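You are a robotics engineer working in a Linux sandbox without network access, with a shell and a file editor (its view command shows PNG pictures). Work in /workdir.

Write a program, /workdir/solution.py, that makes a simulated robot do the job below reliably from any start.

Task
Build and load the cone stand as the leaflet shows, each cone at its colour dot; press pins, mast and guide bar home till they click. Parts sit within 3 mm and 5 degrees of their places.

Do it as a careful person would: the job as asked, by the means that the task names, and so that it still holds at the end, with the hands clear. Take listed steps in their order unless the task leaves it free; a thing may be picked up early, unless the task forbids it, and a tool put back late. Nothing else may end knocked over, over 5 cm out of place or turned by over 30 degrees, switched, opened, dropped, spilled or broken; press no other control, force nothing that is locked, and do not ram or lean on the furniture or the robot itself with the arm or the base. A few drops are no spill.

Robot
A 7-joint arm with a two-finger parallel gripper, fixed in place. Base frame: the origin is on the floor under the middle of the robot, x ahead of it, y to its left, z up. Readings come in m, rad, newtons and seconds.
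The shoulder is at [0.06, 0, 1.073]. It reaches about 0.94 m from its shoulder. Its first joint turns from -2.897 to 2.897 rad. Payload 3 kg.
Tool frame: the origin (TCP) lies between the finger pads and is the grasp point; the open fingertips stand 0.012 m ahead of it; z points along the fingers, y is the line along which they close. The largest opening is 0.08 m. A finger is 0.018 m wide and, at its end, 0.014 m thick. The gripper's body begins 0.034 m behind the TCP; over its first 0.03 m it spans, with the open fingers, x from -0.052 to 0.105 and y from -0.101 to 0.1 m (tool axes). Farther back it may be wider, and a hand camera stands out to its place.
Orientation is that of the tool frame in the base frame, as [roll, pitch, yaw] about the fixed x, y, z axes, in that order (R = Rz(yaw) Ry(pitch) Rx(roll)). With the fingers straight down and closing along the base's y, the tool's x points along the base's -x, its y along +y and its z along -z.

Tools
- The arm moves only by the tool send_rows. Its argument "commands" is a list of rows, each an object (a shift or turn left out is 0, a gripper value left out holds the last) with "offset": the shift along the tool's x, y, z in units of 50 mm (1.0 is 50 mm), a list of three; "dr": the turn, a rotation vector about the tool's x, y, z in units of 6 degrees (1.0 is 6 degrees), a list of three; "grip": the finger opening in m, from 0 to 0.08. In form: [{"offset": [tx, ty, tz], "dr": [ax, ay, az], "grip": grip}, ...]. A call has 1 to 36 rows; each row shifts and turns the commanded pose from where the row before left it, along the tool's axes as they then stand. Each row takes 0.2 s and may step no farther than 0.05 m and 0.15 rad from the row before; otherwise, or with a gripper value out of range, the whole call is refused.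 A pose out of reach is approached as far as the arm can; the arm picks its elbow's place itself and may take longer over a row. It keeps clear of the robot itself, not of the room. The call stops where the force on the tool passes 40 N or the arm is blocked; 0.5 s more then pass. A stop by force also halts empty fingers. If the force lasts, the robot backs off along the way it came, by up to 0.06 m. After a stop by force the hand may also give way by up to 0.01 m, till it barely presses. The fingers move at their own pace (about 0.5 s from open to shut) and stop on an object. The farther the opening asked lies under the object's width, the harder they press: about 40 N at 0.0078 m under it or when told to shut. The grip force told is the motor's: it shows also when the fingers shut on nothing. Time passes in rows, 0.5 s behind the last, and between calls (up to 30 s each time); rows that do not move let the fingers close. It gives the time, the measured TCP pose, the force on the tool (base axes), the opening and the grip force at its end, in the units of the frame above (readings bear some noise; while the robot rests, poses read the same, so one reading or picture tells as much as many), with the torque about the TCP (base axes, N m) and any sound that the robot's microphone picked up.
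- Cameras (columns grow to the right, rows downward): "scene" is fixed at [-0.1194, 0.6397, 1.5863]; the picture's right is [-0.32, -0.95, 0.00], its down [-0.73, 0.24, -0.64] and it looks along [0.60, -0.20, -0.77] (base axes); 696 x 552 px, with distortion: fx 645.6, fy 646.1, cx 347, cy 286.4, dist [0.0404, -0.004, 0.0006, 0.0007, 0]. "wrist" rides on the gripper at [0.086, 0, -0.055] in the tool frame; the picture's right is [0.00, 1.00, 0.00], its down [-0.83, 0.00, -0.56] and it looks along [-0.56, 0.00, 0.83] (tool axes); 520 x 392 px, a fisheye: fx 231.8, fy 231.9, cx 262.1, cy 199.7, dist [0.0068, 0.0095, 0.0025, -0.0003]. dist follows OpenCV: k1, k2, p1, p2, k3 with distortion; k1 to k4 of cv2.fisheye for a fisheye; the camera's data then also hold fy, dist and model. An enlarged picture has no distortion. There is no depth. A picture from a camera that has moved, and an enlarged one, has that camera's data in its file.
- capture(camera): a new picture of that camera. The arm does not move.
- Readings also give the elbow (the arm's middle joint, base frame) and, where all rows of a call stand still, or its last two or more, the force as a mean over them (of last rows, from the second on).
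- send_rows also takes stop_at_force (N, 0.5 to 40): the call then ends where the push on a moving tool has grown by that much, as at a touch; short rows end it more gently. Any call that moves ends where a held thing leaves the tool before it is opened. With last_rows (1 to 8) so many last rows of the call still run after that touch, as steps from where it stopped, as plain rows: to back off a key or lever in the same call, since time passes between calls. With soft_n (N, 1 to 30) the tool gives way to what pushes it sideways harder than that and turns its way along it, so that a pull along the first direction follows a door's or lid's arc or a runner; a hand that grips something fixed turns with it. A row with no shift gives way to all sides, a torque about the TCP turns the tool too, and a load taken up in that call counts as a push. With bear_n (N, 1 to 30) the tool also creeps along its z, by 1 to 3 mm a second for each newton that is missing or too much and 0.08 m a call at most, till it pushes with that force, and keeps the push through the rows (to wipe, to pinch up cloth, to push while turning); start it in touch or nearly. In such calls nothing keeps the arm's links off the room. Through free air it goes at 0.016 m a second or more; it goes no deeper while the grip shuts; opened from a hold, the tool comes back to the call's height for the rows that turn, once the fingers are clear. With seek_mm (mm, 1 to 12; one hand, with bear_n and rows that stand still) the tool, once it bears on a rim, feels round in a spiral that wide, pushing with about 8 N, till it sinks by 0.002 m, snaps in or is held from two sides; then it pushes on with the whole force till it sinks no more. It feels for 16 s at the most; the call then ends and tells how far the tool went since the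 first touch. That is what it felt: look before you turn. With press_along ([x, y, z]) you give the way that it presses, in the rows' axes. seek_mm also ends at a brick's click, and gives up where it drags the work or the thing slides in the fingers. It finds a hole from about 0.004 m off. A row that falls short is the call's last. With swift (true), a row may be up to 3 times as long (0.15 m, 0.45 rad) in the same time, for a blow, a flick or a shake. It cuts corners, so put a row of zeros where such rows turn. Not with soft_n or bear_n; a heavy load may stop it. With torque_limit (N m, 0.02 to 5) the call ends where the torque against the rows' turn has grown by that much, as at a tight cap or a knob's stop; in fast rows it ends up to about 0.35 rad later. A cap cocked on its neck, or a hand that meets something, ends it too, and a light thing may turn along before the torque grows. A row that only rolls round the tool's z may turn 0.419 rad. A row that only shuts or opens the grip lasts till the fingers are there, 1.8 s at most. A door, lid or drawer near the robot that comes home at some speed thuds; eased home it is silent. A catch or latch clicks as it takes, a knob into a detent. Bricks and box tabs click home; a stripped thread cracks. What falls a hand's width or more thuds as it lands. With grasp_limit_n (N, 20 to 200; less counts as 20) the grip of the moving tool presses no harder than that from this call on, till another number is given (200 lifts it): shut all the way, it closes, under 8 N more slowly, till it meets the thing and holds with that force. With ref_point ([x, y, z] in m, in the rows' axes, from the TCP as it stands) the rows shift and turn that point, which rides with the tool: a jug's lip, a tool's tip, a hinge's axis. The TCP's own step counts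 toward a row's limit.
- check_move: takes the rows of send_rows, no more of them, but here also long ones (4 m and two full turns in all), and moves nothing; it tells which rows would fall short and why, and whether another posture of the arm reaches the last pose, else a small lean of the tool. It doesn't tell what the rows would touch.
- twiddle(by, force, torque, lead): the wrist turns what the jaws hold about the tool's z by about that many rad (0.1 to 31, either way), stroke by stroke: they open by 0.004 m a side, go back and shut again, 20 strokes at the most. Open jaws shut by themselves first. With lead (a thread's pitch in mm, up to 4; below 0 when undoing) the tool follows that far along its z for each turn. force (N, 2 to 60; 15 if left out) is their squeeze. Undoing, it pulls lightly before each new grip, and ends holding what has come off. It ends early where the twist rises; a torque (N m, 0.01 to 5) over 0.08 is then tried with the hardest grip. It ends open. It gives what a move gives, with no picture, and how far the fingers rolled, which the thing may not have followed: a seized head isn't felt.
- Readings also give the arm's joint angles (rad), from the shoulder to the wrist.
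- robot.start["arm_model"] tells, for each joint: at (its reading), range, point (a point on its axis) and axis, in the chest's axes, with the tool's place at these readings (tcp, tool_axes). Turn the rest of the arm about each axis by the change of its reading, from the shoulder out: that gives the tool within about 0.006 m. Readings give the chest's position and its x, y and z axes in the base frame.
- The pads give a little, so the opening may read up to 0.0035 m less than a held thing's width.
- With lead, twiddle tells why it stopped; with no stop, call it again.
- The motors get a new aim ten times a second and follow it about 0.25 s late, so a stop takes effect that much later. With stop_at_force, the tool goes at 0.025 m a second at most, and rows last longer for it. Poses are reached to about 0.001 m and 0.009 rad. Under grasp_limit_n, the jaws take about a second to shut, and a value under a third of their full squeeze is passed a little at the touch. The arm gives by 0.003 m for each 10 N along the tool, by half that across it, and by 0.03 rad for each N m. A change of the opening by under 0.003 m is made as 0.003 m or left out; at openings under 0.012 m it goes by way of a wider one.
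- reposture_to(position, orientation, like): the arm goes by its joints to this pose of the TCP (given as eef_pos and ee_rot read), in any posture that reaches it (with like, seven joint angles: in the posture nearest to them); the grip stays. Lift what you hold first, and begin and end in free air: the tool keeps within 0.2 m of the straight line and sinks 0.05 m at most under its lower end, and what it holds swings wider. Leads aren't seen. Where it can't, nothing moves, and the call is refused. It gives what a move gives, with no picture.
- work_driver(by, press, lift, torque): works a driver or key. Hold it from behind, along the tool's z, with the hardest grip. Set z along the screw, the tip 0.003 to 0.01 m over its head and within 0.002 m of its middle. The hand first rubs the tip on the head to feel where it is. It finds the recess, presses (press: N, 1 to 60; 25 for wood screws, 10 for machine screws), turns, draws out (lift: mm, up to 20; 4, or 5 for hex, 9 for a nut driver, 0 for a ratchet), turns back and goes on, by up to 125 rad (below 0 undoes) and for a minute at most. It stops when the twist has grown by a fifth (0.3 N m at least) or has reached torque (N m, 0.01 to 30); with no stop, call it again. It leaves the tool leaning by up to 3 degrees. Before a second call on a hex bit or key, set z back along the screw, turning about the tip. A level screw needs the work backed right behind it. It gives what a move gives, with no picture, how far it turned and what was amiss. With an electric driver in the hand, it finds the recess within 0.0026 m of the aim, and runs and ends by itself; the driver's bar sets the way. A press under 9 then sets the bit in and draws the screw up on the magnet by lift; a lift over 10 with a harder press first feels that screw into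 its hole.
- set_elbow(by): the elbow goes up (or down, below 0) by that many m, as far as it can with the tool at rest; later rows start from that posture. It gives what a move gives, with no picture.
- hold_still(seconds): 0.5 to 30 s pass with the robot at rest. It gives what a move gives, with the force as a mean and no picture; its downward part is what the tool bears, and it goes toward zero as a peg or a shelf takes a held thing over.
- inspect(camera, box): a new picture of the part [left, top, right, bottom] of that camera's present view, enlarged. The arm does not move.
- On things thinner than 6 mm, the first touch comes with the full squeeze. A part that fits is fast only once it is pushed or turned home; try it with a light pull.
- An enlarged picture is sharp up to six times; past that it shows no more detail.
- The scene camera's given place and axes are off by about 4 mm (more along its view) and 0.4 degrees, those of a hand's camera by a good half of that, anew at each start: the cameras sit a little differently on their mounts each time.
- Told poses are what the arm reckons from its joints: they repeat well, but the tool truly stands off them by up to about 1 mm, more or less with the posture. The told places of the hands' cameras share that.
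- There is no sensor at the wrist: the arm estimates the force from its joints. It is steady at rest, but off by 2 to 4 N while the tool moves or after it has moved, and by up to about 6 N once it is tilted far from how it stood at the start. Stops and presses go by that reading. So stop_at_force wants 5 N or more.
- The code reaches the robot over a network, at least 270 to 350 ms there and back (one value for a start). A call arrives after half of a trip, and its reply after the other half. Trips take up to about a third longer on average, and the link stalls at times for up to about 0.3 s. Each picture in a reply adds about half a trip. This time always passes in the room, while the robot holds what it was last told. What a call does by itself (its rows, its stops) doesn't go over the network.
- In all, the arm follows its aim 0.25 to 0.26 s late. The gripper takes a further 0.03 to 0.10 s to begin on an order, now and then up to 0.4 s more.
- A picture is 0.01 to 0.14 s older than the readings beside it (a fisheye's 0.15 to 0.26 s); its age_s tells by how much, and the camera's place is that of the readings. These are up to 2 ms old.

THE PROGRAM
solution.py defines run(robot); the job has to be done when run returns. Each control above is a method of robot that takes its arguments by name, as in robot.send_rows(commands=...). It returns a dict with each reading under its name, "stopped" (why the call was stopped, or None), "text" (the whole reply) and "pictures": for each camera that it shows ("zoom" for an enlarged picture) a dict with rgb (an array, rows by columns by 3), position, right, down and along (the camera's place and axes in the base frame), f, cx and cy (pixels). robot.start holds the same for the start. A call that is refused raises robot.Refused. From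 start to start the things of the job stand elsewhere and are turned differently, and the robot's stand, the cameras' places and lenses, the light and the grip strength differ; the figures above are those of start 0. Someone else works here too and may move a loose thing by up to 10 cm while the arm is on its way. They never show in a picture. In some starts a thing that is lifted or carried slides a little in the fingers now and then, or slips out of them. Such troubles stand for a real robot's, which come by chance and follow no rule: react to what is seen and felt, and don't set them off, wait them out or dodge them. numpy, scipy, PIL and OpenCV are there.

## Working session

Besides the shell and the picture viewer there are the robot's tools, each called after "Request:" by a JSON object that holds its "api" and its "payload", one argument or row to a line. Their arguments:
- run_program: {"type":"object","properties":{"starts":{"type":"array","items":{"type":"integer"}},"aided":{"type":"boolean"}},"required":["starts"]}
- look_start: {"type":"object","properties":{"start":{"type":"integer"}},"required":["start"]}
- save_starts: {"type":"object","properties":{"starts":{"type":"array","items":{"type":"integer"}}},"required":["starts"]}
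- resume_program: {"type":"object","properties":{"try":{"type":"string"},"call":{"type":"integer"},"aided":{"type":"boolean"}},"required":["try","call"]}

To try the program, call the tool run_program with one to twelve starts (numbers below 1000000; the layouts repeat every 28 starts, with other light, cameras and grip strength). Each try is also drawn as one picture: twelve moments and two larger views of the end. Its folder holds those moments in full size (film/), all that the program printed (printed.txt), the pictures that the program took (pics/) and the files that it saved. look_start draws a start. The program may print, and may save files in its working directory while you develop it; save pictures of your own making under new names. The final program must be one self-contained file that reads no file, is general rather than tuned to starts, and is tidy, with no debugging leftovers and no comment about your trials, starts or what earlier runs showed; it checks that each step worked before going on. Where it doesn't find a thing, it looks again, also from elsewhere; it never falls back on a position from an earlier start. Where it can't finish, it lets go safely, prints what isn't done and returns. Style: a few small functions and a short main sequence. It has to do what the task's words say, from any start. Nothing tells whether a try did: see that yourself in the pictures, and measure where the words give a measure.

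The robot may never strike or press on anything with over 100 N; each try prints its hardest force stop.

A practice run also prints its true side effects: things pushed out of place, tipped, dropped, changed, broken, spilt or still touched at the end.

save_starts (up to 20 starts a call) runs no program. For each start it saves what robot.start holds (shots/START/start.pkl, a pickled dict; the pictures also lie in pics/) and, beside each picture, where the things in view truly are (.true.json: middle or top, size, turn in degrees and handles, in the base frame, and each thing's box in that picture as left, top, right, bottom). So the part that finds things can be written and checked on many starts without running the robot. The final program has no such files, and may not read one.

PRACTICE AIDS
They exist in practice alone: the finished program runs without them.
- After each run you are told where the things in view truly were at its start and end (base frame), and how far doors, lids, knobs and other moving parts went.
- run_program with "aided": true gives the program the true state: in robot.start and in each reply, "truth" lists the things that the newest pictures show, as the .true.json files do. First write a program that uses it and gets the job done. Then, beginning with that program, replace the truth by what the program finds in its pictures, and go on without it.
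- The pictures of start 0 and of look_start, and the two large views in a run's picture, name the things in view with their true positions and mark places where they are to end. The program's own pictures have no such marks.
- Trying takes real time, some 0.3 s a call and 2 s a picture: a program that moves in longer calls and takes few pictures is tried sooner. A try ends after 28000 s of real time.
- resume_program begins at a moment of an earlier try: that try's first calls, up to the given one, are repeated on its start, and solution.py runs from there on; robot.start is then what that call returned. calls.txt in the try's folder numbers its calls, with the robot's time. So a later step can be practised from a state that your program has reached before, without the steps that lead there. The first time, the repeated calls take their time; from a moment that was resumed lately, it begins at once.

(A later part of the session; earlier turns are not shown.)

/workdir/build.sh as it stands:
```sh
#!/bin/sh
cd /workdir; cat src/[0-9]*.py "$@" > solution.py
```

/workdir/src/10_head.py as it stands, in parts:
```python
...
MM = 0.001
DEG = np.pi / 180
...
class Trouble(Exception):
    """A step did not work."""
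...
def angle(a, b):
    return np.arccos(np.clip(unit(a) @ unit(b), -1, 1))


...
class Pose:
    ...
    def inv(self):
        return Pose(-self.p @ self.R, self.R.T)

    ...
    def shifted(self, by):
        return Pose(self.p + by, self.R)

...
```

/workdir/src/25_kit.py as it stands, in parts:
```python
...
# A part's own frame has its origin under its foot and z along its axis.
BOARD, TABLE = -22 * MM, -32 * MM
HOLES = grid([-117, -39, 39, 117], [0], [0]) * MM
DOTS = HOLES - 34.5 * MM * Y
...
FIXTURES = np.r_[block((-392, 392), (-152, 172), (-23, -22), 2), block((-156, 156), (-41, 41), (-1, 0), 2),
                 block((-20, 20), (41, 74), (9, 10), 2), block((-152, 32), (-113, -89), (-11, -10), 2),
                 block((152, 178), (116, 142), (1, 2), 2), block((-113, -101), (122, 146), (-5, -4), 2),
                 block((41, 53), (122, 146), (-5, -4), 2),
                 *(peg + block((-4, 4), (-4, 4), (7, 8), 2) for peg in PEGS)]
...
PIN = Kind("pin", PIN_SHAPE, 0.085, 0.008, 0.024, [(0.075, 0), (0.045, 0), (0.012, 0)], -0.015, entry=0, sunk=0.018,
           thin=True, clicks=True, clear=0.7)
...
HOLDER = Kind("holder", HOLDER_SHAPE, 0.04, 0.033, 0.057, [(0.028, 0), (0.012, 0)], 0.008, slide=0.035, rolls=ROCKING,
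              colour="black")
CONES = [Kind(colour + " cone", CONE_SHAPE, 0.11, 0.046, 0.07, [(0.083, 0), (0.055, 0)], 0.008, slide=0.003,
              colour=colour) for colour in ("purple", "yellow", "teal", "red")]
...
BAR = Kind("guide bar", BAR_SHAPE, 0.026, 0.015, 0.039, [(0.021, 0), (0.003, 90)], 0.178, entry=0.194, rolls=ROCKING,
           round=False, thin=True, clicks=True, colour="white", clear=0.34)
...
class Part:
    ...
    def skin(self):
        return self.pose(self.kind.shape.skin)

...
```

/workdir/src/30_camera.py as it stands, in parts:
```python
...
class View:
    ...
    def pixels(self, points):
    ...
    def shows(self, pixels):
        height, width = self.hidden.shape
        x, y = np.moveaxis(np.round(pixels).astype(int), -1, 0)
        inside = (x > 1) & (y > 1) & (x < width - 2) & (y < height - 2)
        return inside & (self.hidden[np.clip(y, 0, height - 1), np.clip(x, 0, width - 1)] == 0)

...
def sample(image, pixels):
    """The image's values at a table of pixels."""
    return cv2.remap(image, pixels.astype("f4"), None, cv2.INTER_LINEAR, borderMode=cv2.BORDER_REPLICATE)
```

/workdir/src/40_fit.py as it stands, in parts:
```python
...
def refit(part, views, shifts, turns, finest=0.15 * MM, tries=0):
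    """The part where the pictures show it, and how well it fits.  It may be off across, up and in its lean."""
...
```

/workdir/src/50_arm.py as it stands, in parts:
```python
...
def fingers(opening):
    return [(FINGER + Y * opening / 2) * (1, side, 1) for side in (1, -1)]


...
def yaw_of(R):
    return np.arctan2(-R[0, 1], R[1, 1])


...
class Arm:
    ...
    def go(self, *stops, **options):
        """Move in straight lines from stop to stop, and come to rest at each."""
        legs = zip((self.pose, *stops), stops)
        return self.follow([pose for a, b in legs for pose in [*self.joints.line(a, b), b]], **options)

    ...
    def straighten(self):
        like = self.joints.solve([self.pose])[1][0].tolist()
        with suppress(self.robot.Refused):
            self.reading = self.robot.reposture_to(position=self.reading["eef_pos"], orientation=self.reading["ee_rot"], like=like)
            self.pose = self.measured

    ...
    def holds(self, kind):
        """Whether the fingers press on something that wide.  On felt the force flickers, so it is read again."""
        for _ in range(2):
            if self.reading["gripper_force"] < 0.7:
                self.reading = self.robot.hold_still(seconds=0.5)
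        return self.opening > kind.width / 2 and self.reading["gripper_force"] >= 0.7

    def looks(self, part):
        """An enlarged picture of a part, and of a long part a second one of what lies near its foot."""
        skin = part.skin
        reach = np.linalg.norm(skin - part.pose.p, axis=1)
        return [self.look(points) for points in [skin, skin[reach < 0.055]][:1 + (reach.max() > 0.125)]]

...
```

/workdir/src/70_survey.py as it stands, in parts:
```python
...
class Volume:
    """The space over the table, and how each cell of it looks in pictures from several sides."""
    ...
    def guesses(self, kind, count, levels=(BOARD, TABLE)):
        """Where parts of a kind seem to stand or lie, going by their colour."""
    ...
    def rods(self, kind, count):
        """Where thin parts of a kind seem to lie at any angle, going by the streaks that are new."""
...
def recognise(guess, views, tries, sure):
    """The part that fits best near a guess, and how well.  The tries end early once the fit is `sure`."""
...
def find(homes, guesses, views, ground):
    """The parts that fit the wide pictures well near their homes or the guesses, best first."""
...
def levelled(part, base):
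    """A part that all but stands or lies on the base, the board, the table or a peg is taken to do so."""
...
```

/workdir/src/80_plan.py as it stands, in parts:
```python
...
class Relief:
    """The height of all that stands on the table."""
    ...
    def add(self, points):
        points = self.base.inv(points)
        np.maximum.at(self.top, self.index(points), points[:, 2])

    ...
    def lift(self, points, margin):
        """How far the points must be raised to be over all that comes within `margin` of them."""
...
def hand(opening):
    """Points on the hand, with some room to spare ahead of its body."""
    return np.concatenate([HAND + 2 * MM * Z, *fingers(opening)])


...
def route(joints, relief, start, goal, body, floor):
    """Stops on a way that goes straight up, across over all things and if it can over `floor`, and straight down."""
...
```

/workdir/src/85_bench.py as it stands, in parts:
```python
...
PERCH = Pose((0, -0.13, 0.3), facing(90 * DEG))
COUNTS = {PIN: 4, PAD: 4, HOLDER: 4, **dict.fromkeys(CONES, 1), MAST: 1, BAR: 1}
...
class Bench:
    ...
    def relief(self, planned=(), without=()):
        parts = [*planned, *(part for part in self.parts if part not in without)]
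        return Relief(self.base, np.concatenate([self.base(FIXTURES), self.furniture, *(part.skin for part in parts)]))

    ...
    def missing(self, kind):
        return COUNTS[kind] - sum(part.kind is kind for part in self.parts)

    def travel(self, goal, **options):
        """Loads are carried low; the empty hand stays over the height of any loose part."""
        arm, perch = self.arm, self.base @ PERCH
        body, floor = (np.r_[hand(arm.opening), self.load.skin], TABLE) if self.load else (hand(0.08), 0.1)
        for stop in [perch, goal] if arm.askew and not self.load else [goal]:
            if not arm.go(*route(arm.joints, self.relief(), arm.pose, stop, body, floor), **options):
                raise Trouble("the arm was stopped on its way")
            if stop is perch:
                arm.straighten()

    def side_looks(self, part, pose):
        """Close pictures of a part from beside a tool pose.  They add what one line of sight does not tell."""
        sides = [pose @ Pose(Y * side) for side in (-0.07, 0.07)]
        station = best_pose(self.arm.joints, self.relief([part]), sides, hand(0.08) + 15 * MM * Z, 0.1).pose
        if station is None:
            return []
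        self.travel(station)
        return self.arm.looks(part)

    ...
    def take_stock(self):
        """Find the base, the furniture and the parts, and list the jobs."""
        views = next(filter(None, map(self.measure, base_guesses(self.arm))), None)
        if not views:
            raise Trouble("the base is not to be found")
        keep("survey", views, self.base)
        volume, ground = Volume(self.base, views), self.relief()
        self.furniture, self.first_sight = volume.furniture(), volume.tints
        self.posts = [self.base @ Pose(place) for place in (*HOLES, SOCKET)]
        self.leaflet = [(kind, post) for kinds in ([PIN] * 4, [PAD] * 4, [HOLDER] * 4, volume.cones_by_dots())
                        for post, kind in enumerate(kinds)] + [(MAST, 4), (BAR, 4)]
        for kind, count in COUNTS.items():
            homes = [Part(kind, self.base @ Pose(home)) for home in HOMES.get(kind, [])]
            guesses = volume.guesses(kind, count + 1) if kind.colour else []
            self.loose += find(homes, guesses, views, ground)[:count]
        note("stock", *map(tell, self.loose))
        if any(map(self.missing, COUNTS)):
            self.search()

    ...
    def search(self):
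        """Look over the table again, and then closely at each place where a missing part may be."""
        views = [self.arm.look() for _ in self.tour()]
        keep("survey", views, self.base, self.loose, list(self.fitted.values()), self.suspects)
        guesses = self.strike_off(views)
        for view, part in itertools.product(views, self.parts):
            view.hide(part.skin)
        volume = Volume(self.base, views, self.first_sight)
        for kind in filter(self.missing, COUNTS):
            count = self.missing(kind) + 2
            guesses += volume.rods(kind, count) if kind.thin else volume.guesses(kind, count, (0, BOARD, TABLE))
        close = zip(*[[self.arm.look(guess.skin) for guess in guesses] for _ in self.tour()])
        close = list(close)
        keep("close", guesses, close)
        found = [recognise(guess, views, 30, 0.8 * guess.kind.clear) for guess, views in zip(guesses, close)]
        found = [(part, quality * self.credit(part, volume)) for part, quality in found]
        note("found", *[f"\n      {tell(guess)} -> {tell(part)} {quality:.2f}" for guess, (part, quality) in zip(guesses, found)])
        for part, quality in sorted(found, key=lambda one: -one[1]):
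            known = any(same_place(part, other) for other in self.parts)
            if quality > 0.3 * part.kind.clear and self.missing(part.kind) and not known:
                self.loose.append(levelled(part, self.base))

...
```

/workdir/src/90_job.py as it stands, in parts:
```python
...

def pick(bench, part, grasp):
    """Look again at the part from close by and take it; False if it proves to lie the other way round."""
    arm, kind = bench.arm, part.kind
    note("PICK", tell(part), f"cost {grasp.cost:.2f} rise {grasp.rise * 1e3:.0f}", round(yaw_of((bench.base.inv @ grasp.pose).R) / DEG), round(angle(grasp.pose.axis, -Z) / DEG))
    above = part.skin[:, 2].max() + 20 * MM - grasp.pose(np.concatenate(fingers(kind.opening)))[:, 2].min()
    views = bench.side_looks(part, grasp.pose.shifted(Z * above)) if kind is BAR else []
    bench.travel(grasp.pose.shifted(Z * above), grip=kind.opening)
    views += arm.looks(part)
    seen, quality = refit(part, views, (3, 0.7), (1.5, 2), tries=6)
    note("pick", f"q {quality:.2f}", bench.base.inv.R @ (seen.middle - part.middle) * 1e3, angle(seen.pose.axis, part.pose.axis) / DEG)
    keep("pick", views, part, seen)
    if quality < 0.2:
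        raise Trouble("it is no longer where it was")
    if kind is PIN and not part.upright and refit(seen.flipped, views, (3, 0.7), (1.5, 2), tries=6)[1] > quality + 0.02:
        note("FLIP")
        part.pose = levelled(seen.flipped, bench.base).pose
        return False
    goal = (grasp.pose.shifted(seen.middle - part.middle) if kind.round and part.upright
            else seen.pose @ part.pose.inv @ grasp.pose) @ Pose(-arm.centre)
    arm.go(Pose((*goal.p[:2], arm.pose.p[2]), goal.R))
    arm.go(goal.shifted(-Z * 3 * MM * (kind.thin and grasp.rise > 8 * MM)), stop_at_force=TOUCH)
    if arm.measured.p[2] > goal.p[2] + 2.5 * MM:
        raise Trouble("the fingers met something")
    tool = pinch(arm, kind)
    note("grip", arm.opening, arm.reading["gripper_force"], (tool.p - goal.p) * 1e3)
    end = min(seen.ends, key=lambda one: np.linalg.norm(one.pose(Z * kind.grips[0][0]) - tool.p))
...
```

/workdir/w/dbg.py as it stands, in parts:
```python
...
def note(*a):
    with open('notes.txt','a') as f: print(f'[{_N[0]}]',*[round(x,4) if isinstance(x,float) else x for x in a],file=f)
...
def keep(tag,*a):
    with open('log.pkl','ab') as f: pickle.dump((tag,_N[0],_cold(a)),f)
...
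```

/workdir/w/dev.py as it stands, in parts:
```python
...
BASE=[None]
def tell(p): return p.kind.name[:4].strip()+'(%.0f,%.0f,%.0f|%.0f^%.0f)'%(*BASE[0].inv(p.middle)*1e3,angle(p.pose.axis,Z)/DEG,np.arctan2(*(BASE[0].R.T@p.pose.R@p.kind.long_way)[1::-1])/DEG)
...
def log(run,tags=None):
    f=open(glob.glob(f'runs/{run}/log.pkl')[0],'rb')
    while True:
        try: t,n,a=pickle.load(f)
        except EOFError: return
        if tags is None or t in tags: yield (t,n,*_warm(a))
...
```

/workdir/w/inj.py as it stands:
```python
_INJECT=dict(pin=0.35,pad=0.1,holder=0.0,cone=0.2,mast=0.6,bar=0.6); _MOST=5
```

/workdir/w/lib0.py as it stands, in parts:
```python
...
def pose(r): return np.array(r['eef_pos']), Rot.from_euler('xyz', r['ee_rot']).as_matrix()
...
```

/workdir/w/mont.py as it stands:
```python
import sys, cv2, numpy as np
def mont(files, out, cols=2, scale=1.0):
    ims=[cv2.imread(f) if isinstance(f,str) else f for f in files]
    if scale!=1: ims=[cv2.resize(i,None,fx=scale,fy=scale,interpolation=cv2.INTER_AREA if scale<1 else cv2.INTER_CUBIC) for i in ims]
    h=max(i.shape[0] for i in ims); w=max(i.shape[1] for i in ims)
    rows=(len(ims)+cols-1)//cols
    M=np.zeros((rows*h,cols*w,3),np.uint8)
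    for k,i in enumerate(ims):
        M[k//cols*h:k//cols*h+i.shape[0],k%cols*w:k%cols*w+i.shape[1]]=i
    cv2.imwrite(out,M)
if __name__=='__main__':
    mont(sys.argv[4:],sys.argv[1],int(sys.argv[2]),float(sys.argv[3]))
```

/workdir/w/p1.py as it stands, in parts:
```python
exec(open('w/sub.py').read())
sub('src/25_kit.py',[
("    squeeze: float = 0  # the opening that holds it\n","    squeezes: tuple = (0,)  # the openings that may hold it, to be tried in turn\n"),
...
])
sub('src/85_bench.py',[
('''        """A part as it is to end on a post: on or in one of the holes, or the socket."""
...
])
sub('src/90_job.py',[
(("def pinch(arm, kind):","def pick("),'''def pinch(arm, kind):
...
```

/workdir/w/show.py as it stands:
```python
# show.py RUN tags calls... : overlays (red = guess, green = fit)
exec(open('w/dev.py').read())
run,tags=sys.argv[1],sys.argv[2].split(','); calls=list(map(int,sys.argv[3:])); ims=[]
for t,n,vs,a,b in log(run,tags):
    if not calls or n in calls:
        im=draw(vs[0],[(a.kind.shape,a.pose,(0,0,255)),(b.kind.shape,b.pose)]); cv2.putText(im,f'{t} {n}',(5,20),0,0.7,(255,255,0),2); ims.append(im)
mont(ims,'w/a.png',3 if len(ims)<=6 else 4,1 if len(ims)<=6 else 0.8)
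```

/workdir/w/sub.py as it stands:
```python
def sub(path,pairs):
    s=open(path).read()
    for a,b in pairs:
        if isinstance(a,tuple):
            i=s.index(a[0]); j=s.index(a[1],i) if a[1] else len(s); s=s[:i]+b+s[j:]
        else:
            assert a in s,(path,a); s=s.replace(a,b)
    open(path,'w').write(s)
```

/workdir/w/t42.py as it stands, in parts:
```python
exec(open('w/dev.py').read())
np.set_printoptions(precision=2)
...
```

View /workdir/runs/036_start61/film.png

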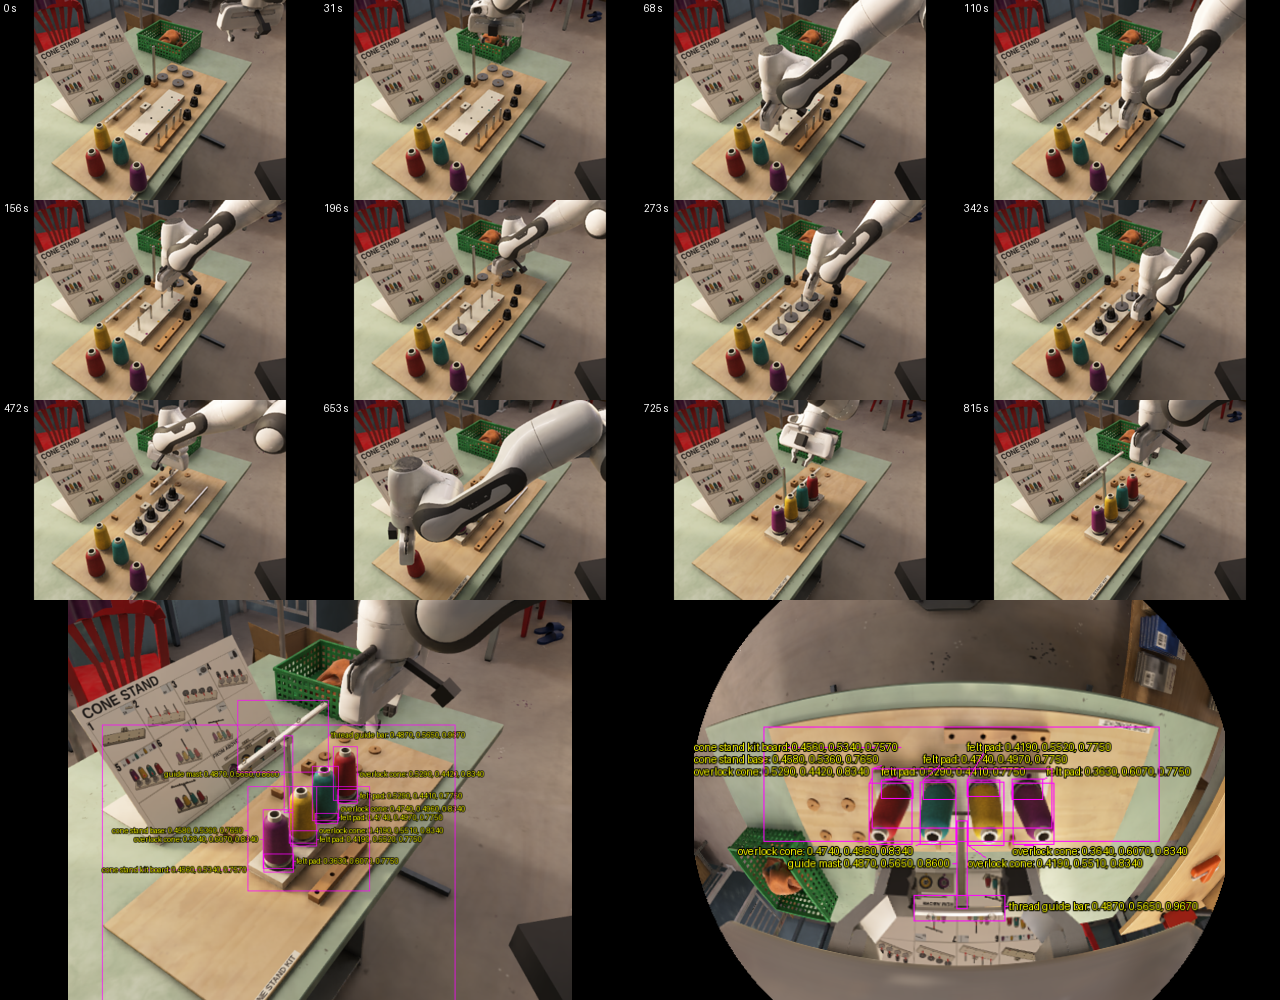

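```bash
cd /workdir; grep stock runs/036_start114/notes.txt | cut -c1-700; sed -n '/^\[260\] PICK/,/^\[387\]/p' runs/036_start114/notes.txt | cut -c1-160; python3 w/show.py 036_start114 pick 447; cp w/a.png w/b.png; python3 w/show.py 036_start85 pick,hand 339 346; python3 w/mont.py w/c.png 2 1 w/b.png w/a.png; sed -n 260,272p runs/036_start114/calls.txt | cut -c1-200
```

```text
[20] stock pin(16,-102,21|0^112) pin(-35,-102,21|1^117) pin(-84,-102,21|0^165) pin(-134,-101,21|0^177) felt(236,39,-11|0^136) felt(328,39,-11|0^151) felt(236,129,-11|0^-109) felt(328,128,-11|0^116) hold(294,-104,-2|0^57) hold(224,-64,-2|0^-117) hold(-423,-206,-24|86^-89) hold(82,-166,-8|17^-102) purp(-356,-24,33|0^-120) yell(-259,82,33|0^61) teal(-305,-126,33|0^28) red(-358,78,33|0^-108) mast(166,129,83|0^163) guid(-29,135,-9|0^0)
[260] PICK felt(236,129,-11|0^-109) cost 0.96 rise 0 131 10
[262] pick q 0.68 [-1.2 -0.4  0.4] 0.0481
[266] grip 0.0522 1.2 [-0.3 -0.9  0.1]
[267]   STOPPED stopped in row 26: the held thing left the tool; the commanded pose is now the measured one
[267] TROUBLE the arm was stopped on its way
[324] found 
      felt(236,129,-11|0^-109) -> felt(235,128,-11|0^-109) 0.70 
      felt(117,-0,4|0^-0) -> felt(117,1,-3|8^0) 0.12 
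      felt(235,130,-18|0^0) -> felt(235,128,-11|0^0) 0.70 
      felt(-470,-225,-28|0^0) -> felt(-465,-239,-50|27^-14) 0.27 
      felt(-445,-225,-18|0^0) -> felt(-439,-247,-17|153^-24) 0.24
[324] PICK felt(235,128,-11|0^126) cost 1.15 rise 0 21 0
[326] pick q 0.72 [ 0.3  0.9 -0. ] 0.26
[330] grip 0.0525 1.7 [-0.2  0.   0.2]
[331]   HEARD thud
[333] TROUBLE it has slipped from the fingers
[387] found 
260 452.6 s inspect
261 457.7 s send_rows
262 458.0 s inspect
263 459.5 s send_rows
264 461.8 s send_rows
265 464.2 s send_rows
266 465.4 s send_rows
267 471.3 s send_rows
268 472.7 s hold_still
269 479.0 s send_rows
270 481.4 s send_rows
271 483.2 s send_rows
272 485.3 s send_rows
```

View /workdir/w/c.png

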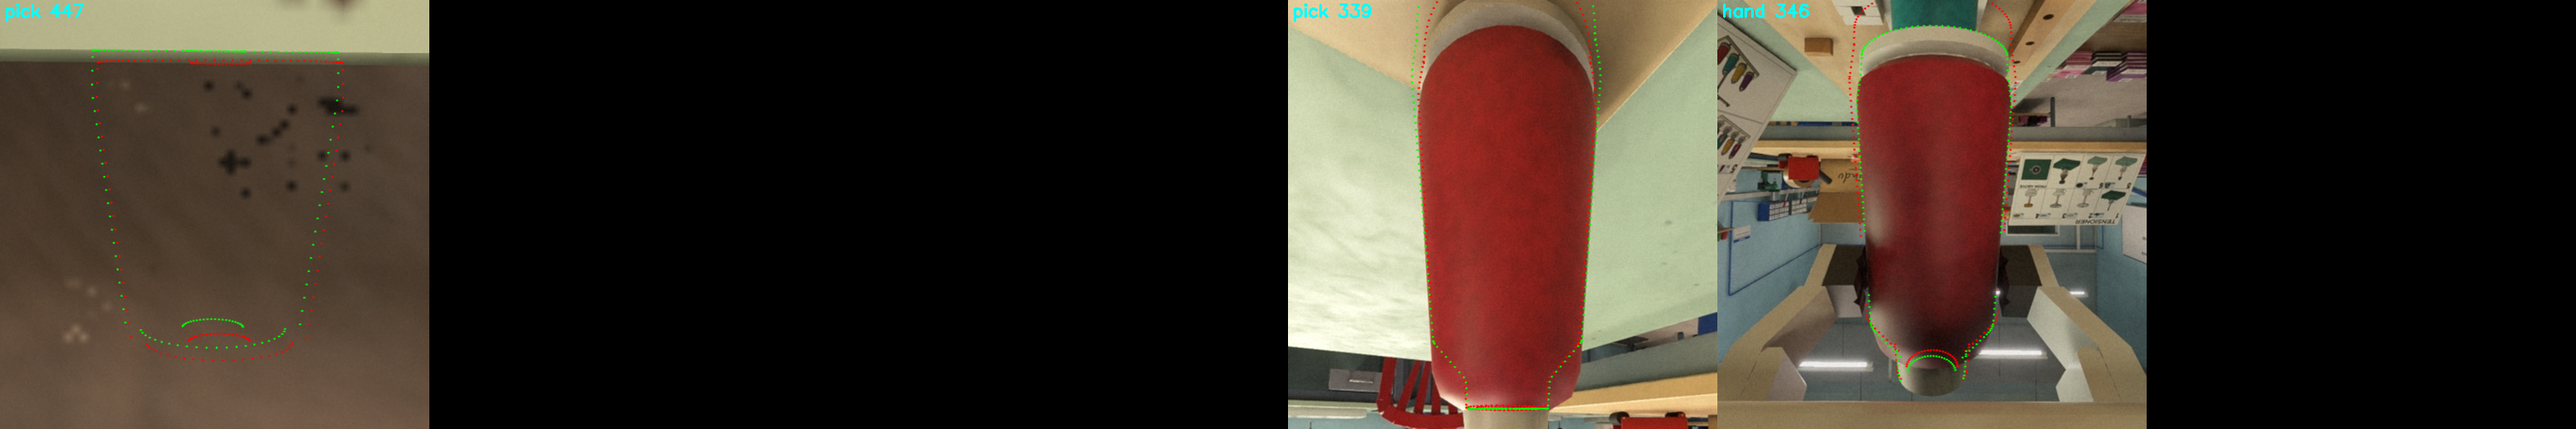

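```bash
cd /workdir; cat > w/t43.py <<'E'
exec(open('w/dev.py').read())
ims=[];seen=set()
for d in sorted(glob.glob('runs/03[56]_*'))+sorted(glob.glob('runs/02*')):
    run=d[5:]; n=int(run.split('start')[1])%28
    if n in seen: continue
    try: t,_,views,base=next(log(run,['survey']))[:4]
    except Exception as e: continue
    seen.add(n)
    u,v=np.meshgrid(np.arange(-0.8,0.8,0.004),np.arange(0.7,-0.35,-0.004)); P=base(np.dstack([u,v,np.full_like(u,TABLE)]))
    S=np.array([np.where(w.shows(w.pixels(P))[...,None],sample(w.rgb,w.pixels(P)),np.nan) for w in views])
    im=np.nan_to_num(np.nanmedian(S,0)).astype('u1')[...,::-1].copy()
    y=int((0.7+0.195)/0.004); im[y,::4]=(0,0,255); cv2.putText(im,str(n),(5,20),0,0.7,(255,255,0),2); ims.append(im)
mont(ims,'w/a.png',4,1)
E
python3 w/t43.py 2>&1 | tail -3
```

```text
/workdir/w/t43.py:11: RuntimeWarning: All-NaN slice encountered
  im=np.nan_to_num(np.nanmedian(S,0)).astype('u1')[...,::-1].copy()
```

View /workdir/w/a.png

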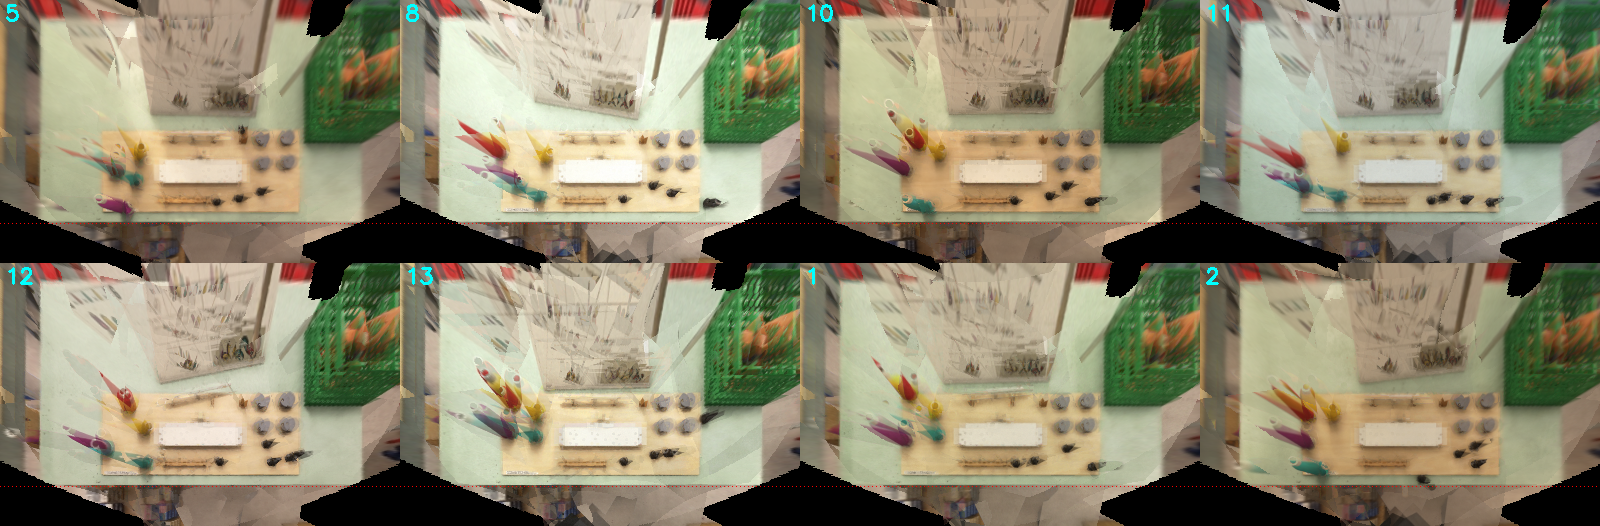

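```bash
cd /workdir; cat > w/t44.py <<'E'
exec(open('w/dev.py').read())
for run in sys.argv[1:]:
    t,_,views,base=next(log(run,['survey']))[:4]; BASE[0]=base
    vol=Volume(base,views); ground=Relief(base,base(FIXTURES))
    for kind in [HOLDER,CONES[3]]:
        G=vol.guesses(kind,COUNTS[kind]+1)
        for g in G:
            p,q=recognise(g,views,0,1); print(tell(g),'->',tell(p),round(q,2))
        print([tell(p) for p in find([],G,views,ground)])
E
python3 w/t44.py 036_start114 036_start85
```

```text
hold(80,-165,-12|0^0) -> hold(83,-164,-6|6^-91) 0.24
hold(225,-65,-12|0^0) -> hold(224,-64,-2|1^-137) 0.43
hold(295,-105,-12|0^0) -> hold(294,-104,-2|1^-74) 0.47
hold(290,-30,-12|0^0) -> hold(289,-31,-3|0^-117) 0.4
hold(-390,-205,-12|0^0) -> hold(-391,-205,-8|6^-115) 0.07
hold(80,-165,-15|90^160) -> hold(82,-161,-21|86^168) 0.15
hold(220,-65,-5|90^-170) -> hold(221,-66,-7|91^180) 0.12
hold(290,-105,-5|90^170) -> hold(294,-104,-7|96^174) 0.16
hold(285,-35,-5|90^-170) -> hold(286,-32,-6|90^-171) 0.16
hold(-410,-200,-15|90^170) -> hold(-407,-200,-21|91^172) 0.1
['hold(294,-104,-2|0^57)', 'hold(224,-64,-2|0^-117)', 'hold(-423,-206,-24|86^-89)', 'hold(82,-166,-8|17^-102)', 'hold(289,-31,-2|0^75)']
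red(-355,75,33|0^0) -> red(-358,78,30|0^57) 0.35
red(-375,90,1|90^-40) -> red(-376,93,-1|103^-47) 0.1
red(-355,40,1|90^80) -> red(-358,44,-2|91^79) 0.06
['red(-358,78,33|0^-108)']
hold(360,-115,-12|0^0) -> hold(359,-114,-2|1^-156) 0.46
hold(260,-45,-12|0^0) -> hold(257,-43,-2|1^-87) 0.4
hold(135,-90,-12|0^0) -> hold(132,-90,-2|1^-133) 0.43
hold(60,-100,-12|0^0) -> hold(61,-101,-2|1^-62) 0.41
hold(15,240,-2|0^0) -> hold(17,245,2|4^-26) 0.08
hold(350,-115,-5|90^-170) -> hold(354,-117,-6|101^-165) 0.15
hold(250,-45,-5|90^-170) -> hold(252,-45,-6|96^-174) 0.16
hold(135,-90,-5|90^-10) -> hold(135,-93,-8|89^-13) 0.13
hold(65,-100,-15|90^10) -> hold(66,-100,-7|96^8) 0.15
hold(585,285,-5|90^60) -> hold(589,283,-5|90^56) 0.03
['hold(359,-114,-2|0^-73)', 'hold(132,-90,-2|0^-41)', 'hold(61,-101,-2|0^-88)', 'hold(256,-43,-2|0^-77)']
red(-345,150,23|0^0) -> red(-355,161,25|2^-60) 0.25
red(-365,175,1|90^-50) -> red(-365,173,0|87^-53) 0.1
red(-325,125,1|90^-50) -> red(-324,125,-2|92^-50) 0.05
['red(-355,161,23|0^-83)']
```

```bash
cd /workdir; cat > w/p2.py <<'E'
exec(open('w/sub.py').read())
sub('src/25_kit.py',[("BOARD, TABLE = -22 * MM, -32 * MM\n","BOARD, TABLE, TABLE_EDGE = -22 * MM, -32 * MM, -195 * MM\n")])
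sub('src/85_bench.py',[
(("    def travel(self, goal, **options):","    def side_looks("),'''    def possible(self, part):
        """Whether a part can be there: neither beyond the table's edge nor in the leaflet or the basket."""
        buried = Relief(self.base, self.furniture).lift(part.skin, 0)
        return self.base.inv(part.middle)[1] > TABLE_EDGE and buried < 12 * MM

    def travel(self, goal, **options):
        """Loads are carried low; the empty hand stays over the height of any loose part."""
        arm, perch = self.arm, self.base @ PERCH
        body, floor = (np.r_[hand(arm.opening), self.load.skin], TABLE) if self.load else (hand(0.08), 0.1)
        for stop in [perch, goal] if arm.askew and not self.load else [goal]:
            while not arm.go(*route(arm.joints, self.relief(), arm.pose, stop, body, floor), **options):
                if not (self.load and "left the tool" in str(arm.reading["stopped"]) and arm.holds(self.load.kind)):
                    raise Trouble("the arm was stopped on its way")
            if stop is perch:
                arm.straighten()

'''),
("            self.loose += find(homes, guesses, views, ground)[:count]","            self.loose += list(filter(self.possible, find(homes, guesses, views, ground)))[:count]"),
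("            guesses += volume.rods(kind, count) if kind.thin else volume.guesses(kind, count, (0, BOARD, TABLE))\n",
 "            more = volume.rods(kind, count) if kind.thin else volume.guesses(kind, count, (0, BOARD, TABLE))\n            guesses += filter(self.possible, more)\n"),
("and self.missing(part.kind) and not known:","and self.missing(part.kind) and self.possible(part) and not known:"),
])
sub('src/90_job.py',[
(("def pick(bench, part, grasp):","    goal = (grasp.pose.shifted("),'''def sight(bench, part, above):
    """The part as close pictures show it: from over it and, where that leaves doubt, from the side too."""
    arm, kind = bench.arm, part.kind
    bench.travel(above, grip=kind.opening)
    views = arm.looks(part)
    seen, quality = refit(part, views, (3, 0.7), (1.5, 2), tries=6)
    if kind is BAR or quality < 0.8 * kind.clear:
        note("doubt", f"q {quality:.2f}")
        views += bench.side_looks(part, above)
        bench.travel(above)
        seen, quality = max((refit(one, views, (4, 4), (2, 2), tries=6) for one in (part, seen)), key=lambda one: one[1])
    note("pick", f"q {quality:.2f}", bench.base.inv.R @ (seen.middle - part.middle) * 1e3, angle(seen.pose.axis, part.pose.axis) / DEG)
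    keep("pick", views, part, seen)
    if quality < 0.2:
        raise Trouble("it is no longer where it was")
    if kind is PIN and not part.upright:
        other, other_quality = refit(seen.flipped, views, (3, 0.7), (1.5, 2), tries=6)
        return other if other_quality > quality + 0.02 else seen
    return seen


def pick(bench, part, grasp):
    """Look again at a part and take it; False if it is too far from where it was thought to be for this grasp."""
    arm, kind = bench.arm, part.kind
    note("PICK", tell(part), f"cost {grasp.cost:.2f} rise {grasp.rise * 1e3:.0f}", round(yaw_of((bench.base.inv @ grasp.pose).R) / DEG), round(angle(grasp.pose.axis, -Z) / DEG))
    rise = part.skin[:, 2].max() + 20 * MM - grasp.pose(np.concatenate(fingers(kind.opening)))[:, 2].min()
    seen = sight(bench, part, grasp.pose.shifted(Z * rise))
    if np.linalg.norm(seen.core - part.core, axis=1).max() > 6 * MM:
        note("REPLAN", tell(seen))
        part.pose = levelled(seen, bench.base).pose
        return False
'''),
])
E
python3 w/p2.py; sed -n '/^def pick/,/^def in_hand/p' src/90_job.py | cut -c1-150
```

```text
def pick(bench, part, grasp):
    """Look again at a part and take it; False if it is too far from where it was thought to be for this grasp."""
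    arm, kind = bench.arm, part.kind
    note("PICK", tell(part), f"cost {grasp.cost:.2f} rise {grasp.rise * 1e3:.0f}", round(yaw_of((bench.base.inv @ grasp.pose).R) / DEG), round(angle(g
    rise = part.skin[:, 2].max() + 20 * MM - grasp.pose(np.concatenate(fingers(kind.opening)))[:, 2].min()
    seen = sight(bench, part, grasp.pose.shifted(Z * rise))
    if np.linalg.norm(seen.core - part.core, axis=1).max() > 6 * MM:
        note("REPLAN", tell(seen))
        part.pose = levelled(seen, bench.base).pose
        return False
    goal = (grasp.pose.shifted(seen.middle - part.middle) if kind.round and part.upright
            else seen.pose @ part.pose.inv @ grasp.pose) @ Pose(-arm.centre)
    arm.go(Pose((*goal.p[:2], arm.pose.p[2]), goal.R))
    arm.go(goal.shifted(-Z * 3 * MM * (kind.thin and grasp.rise > 8 * MM)), stop_at_force=TOUCH)
    if arm.measured.p[2] > goal.p[2] + 2.5 * MM:
        raise Trouble("the fingers met something")
    tool = pinch(arm, kind)
    note("grip", arm.opening, arm.reading["gripper_force"], (tool.p - goal.p) * 1e3)
    end = min(seen.ends, key=lambda one: np.linalg.norm(one.pose(Z * kind.grips[0][0]) - tool.p))
    bench.loose.remove(part)
    bench.load, bench.origin = Part(kind, squared(Part(kind, tool.inv @ end.pose)).pose.shifted(arm.centre)), tool
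    return True


def in_hand(arm, load):
```

```bash
cd /workdir; cat > w/p3.py <<'E'
exec(open('w/sub.py').read())
sub('src/85_bench.py',[
(("    def travel(self, goal, **options):","    def side_looks("),'''    def travel(self, goal, **options):
        """Loads are carried low; the empty hand stays over the height of any loose part.  Felt can seem lost and not be."""
        arm = self.arm
        body, floor = (np.r_[hand(arm.opening), self.load.skin], TABLE) if self.load else (hand(0.08), 0.1)
        if arm.askew and not self.load and arm.go(*route(arm.joints, self.relief(), arm.pose, self.base @ PERCH, body, floor)):
            arm.straighten()
        for _ in range(4):
            if arm.go(*route(arm.joints, self.relief(), arm.pose, goal, body, floor), **options):
                return
            if not (self.load and "left the tool" in str(arm.reading["stopped"]) and arm.holds(self.load.kind)):
                break
        raise Trouble("the arm was stopped on its way")

''')])
sub('src/90_job.py',[("        part.pose = levelled(seen, bench.base).pose\n        return False","        part.pose = seen.pose\n        return False")])
E
python3 w/p3.py; echo "_INJECT=dict(pin=0.08,pad=0.05,holder=0.1,cone=0.2,mast=0.7,bar=0.55); _MOST=4" > w/inj.py; ./build.sh w/dbg.py w/inj.py; python3 -c "import ast;ast.parse(open('solution.py').read())"
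```

```text
(no output)
```

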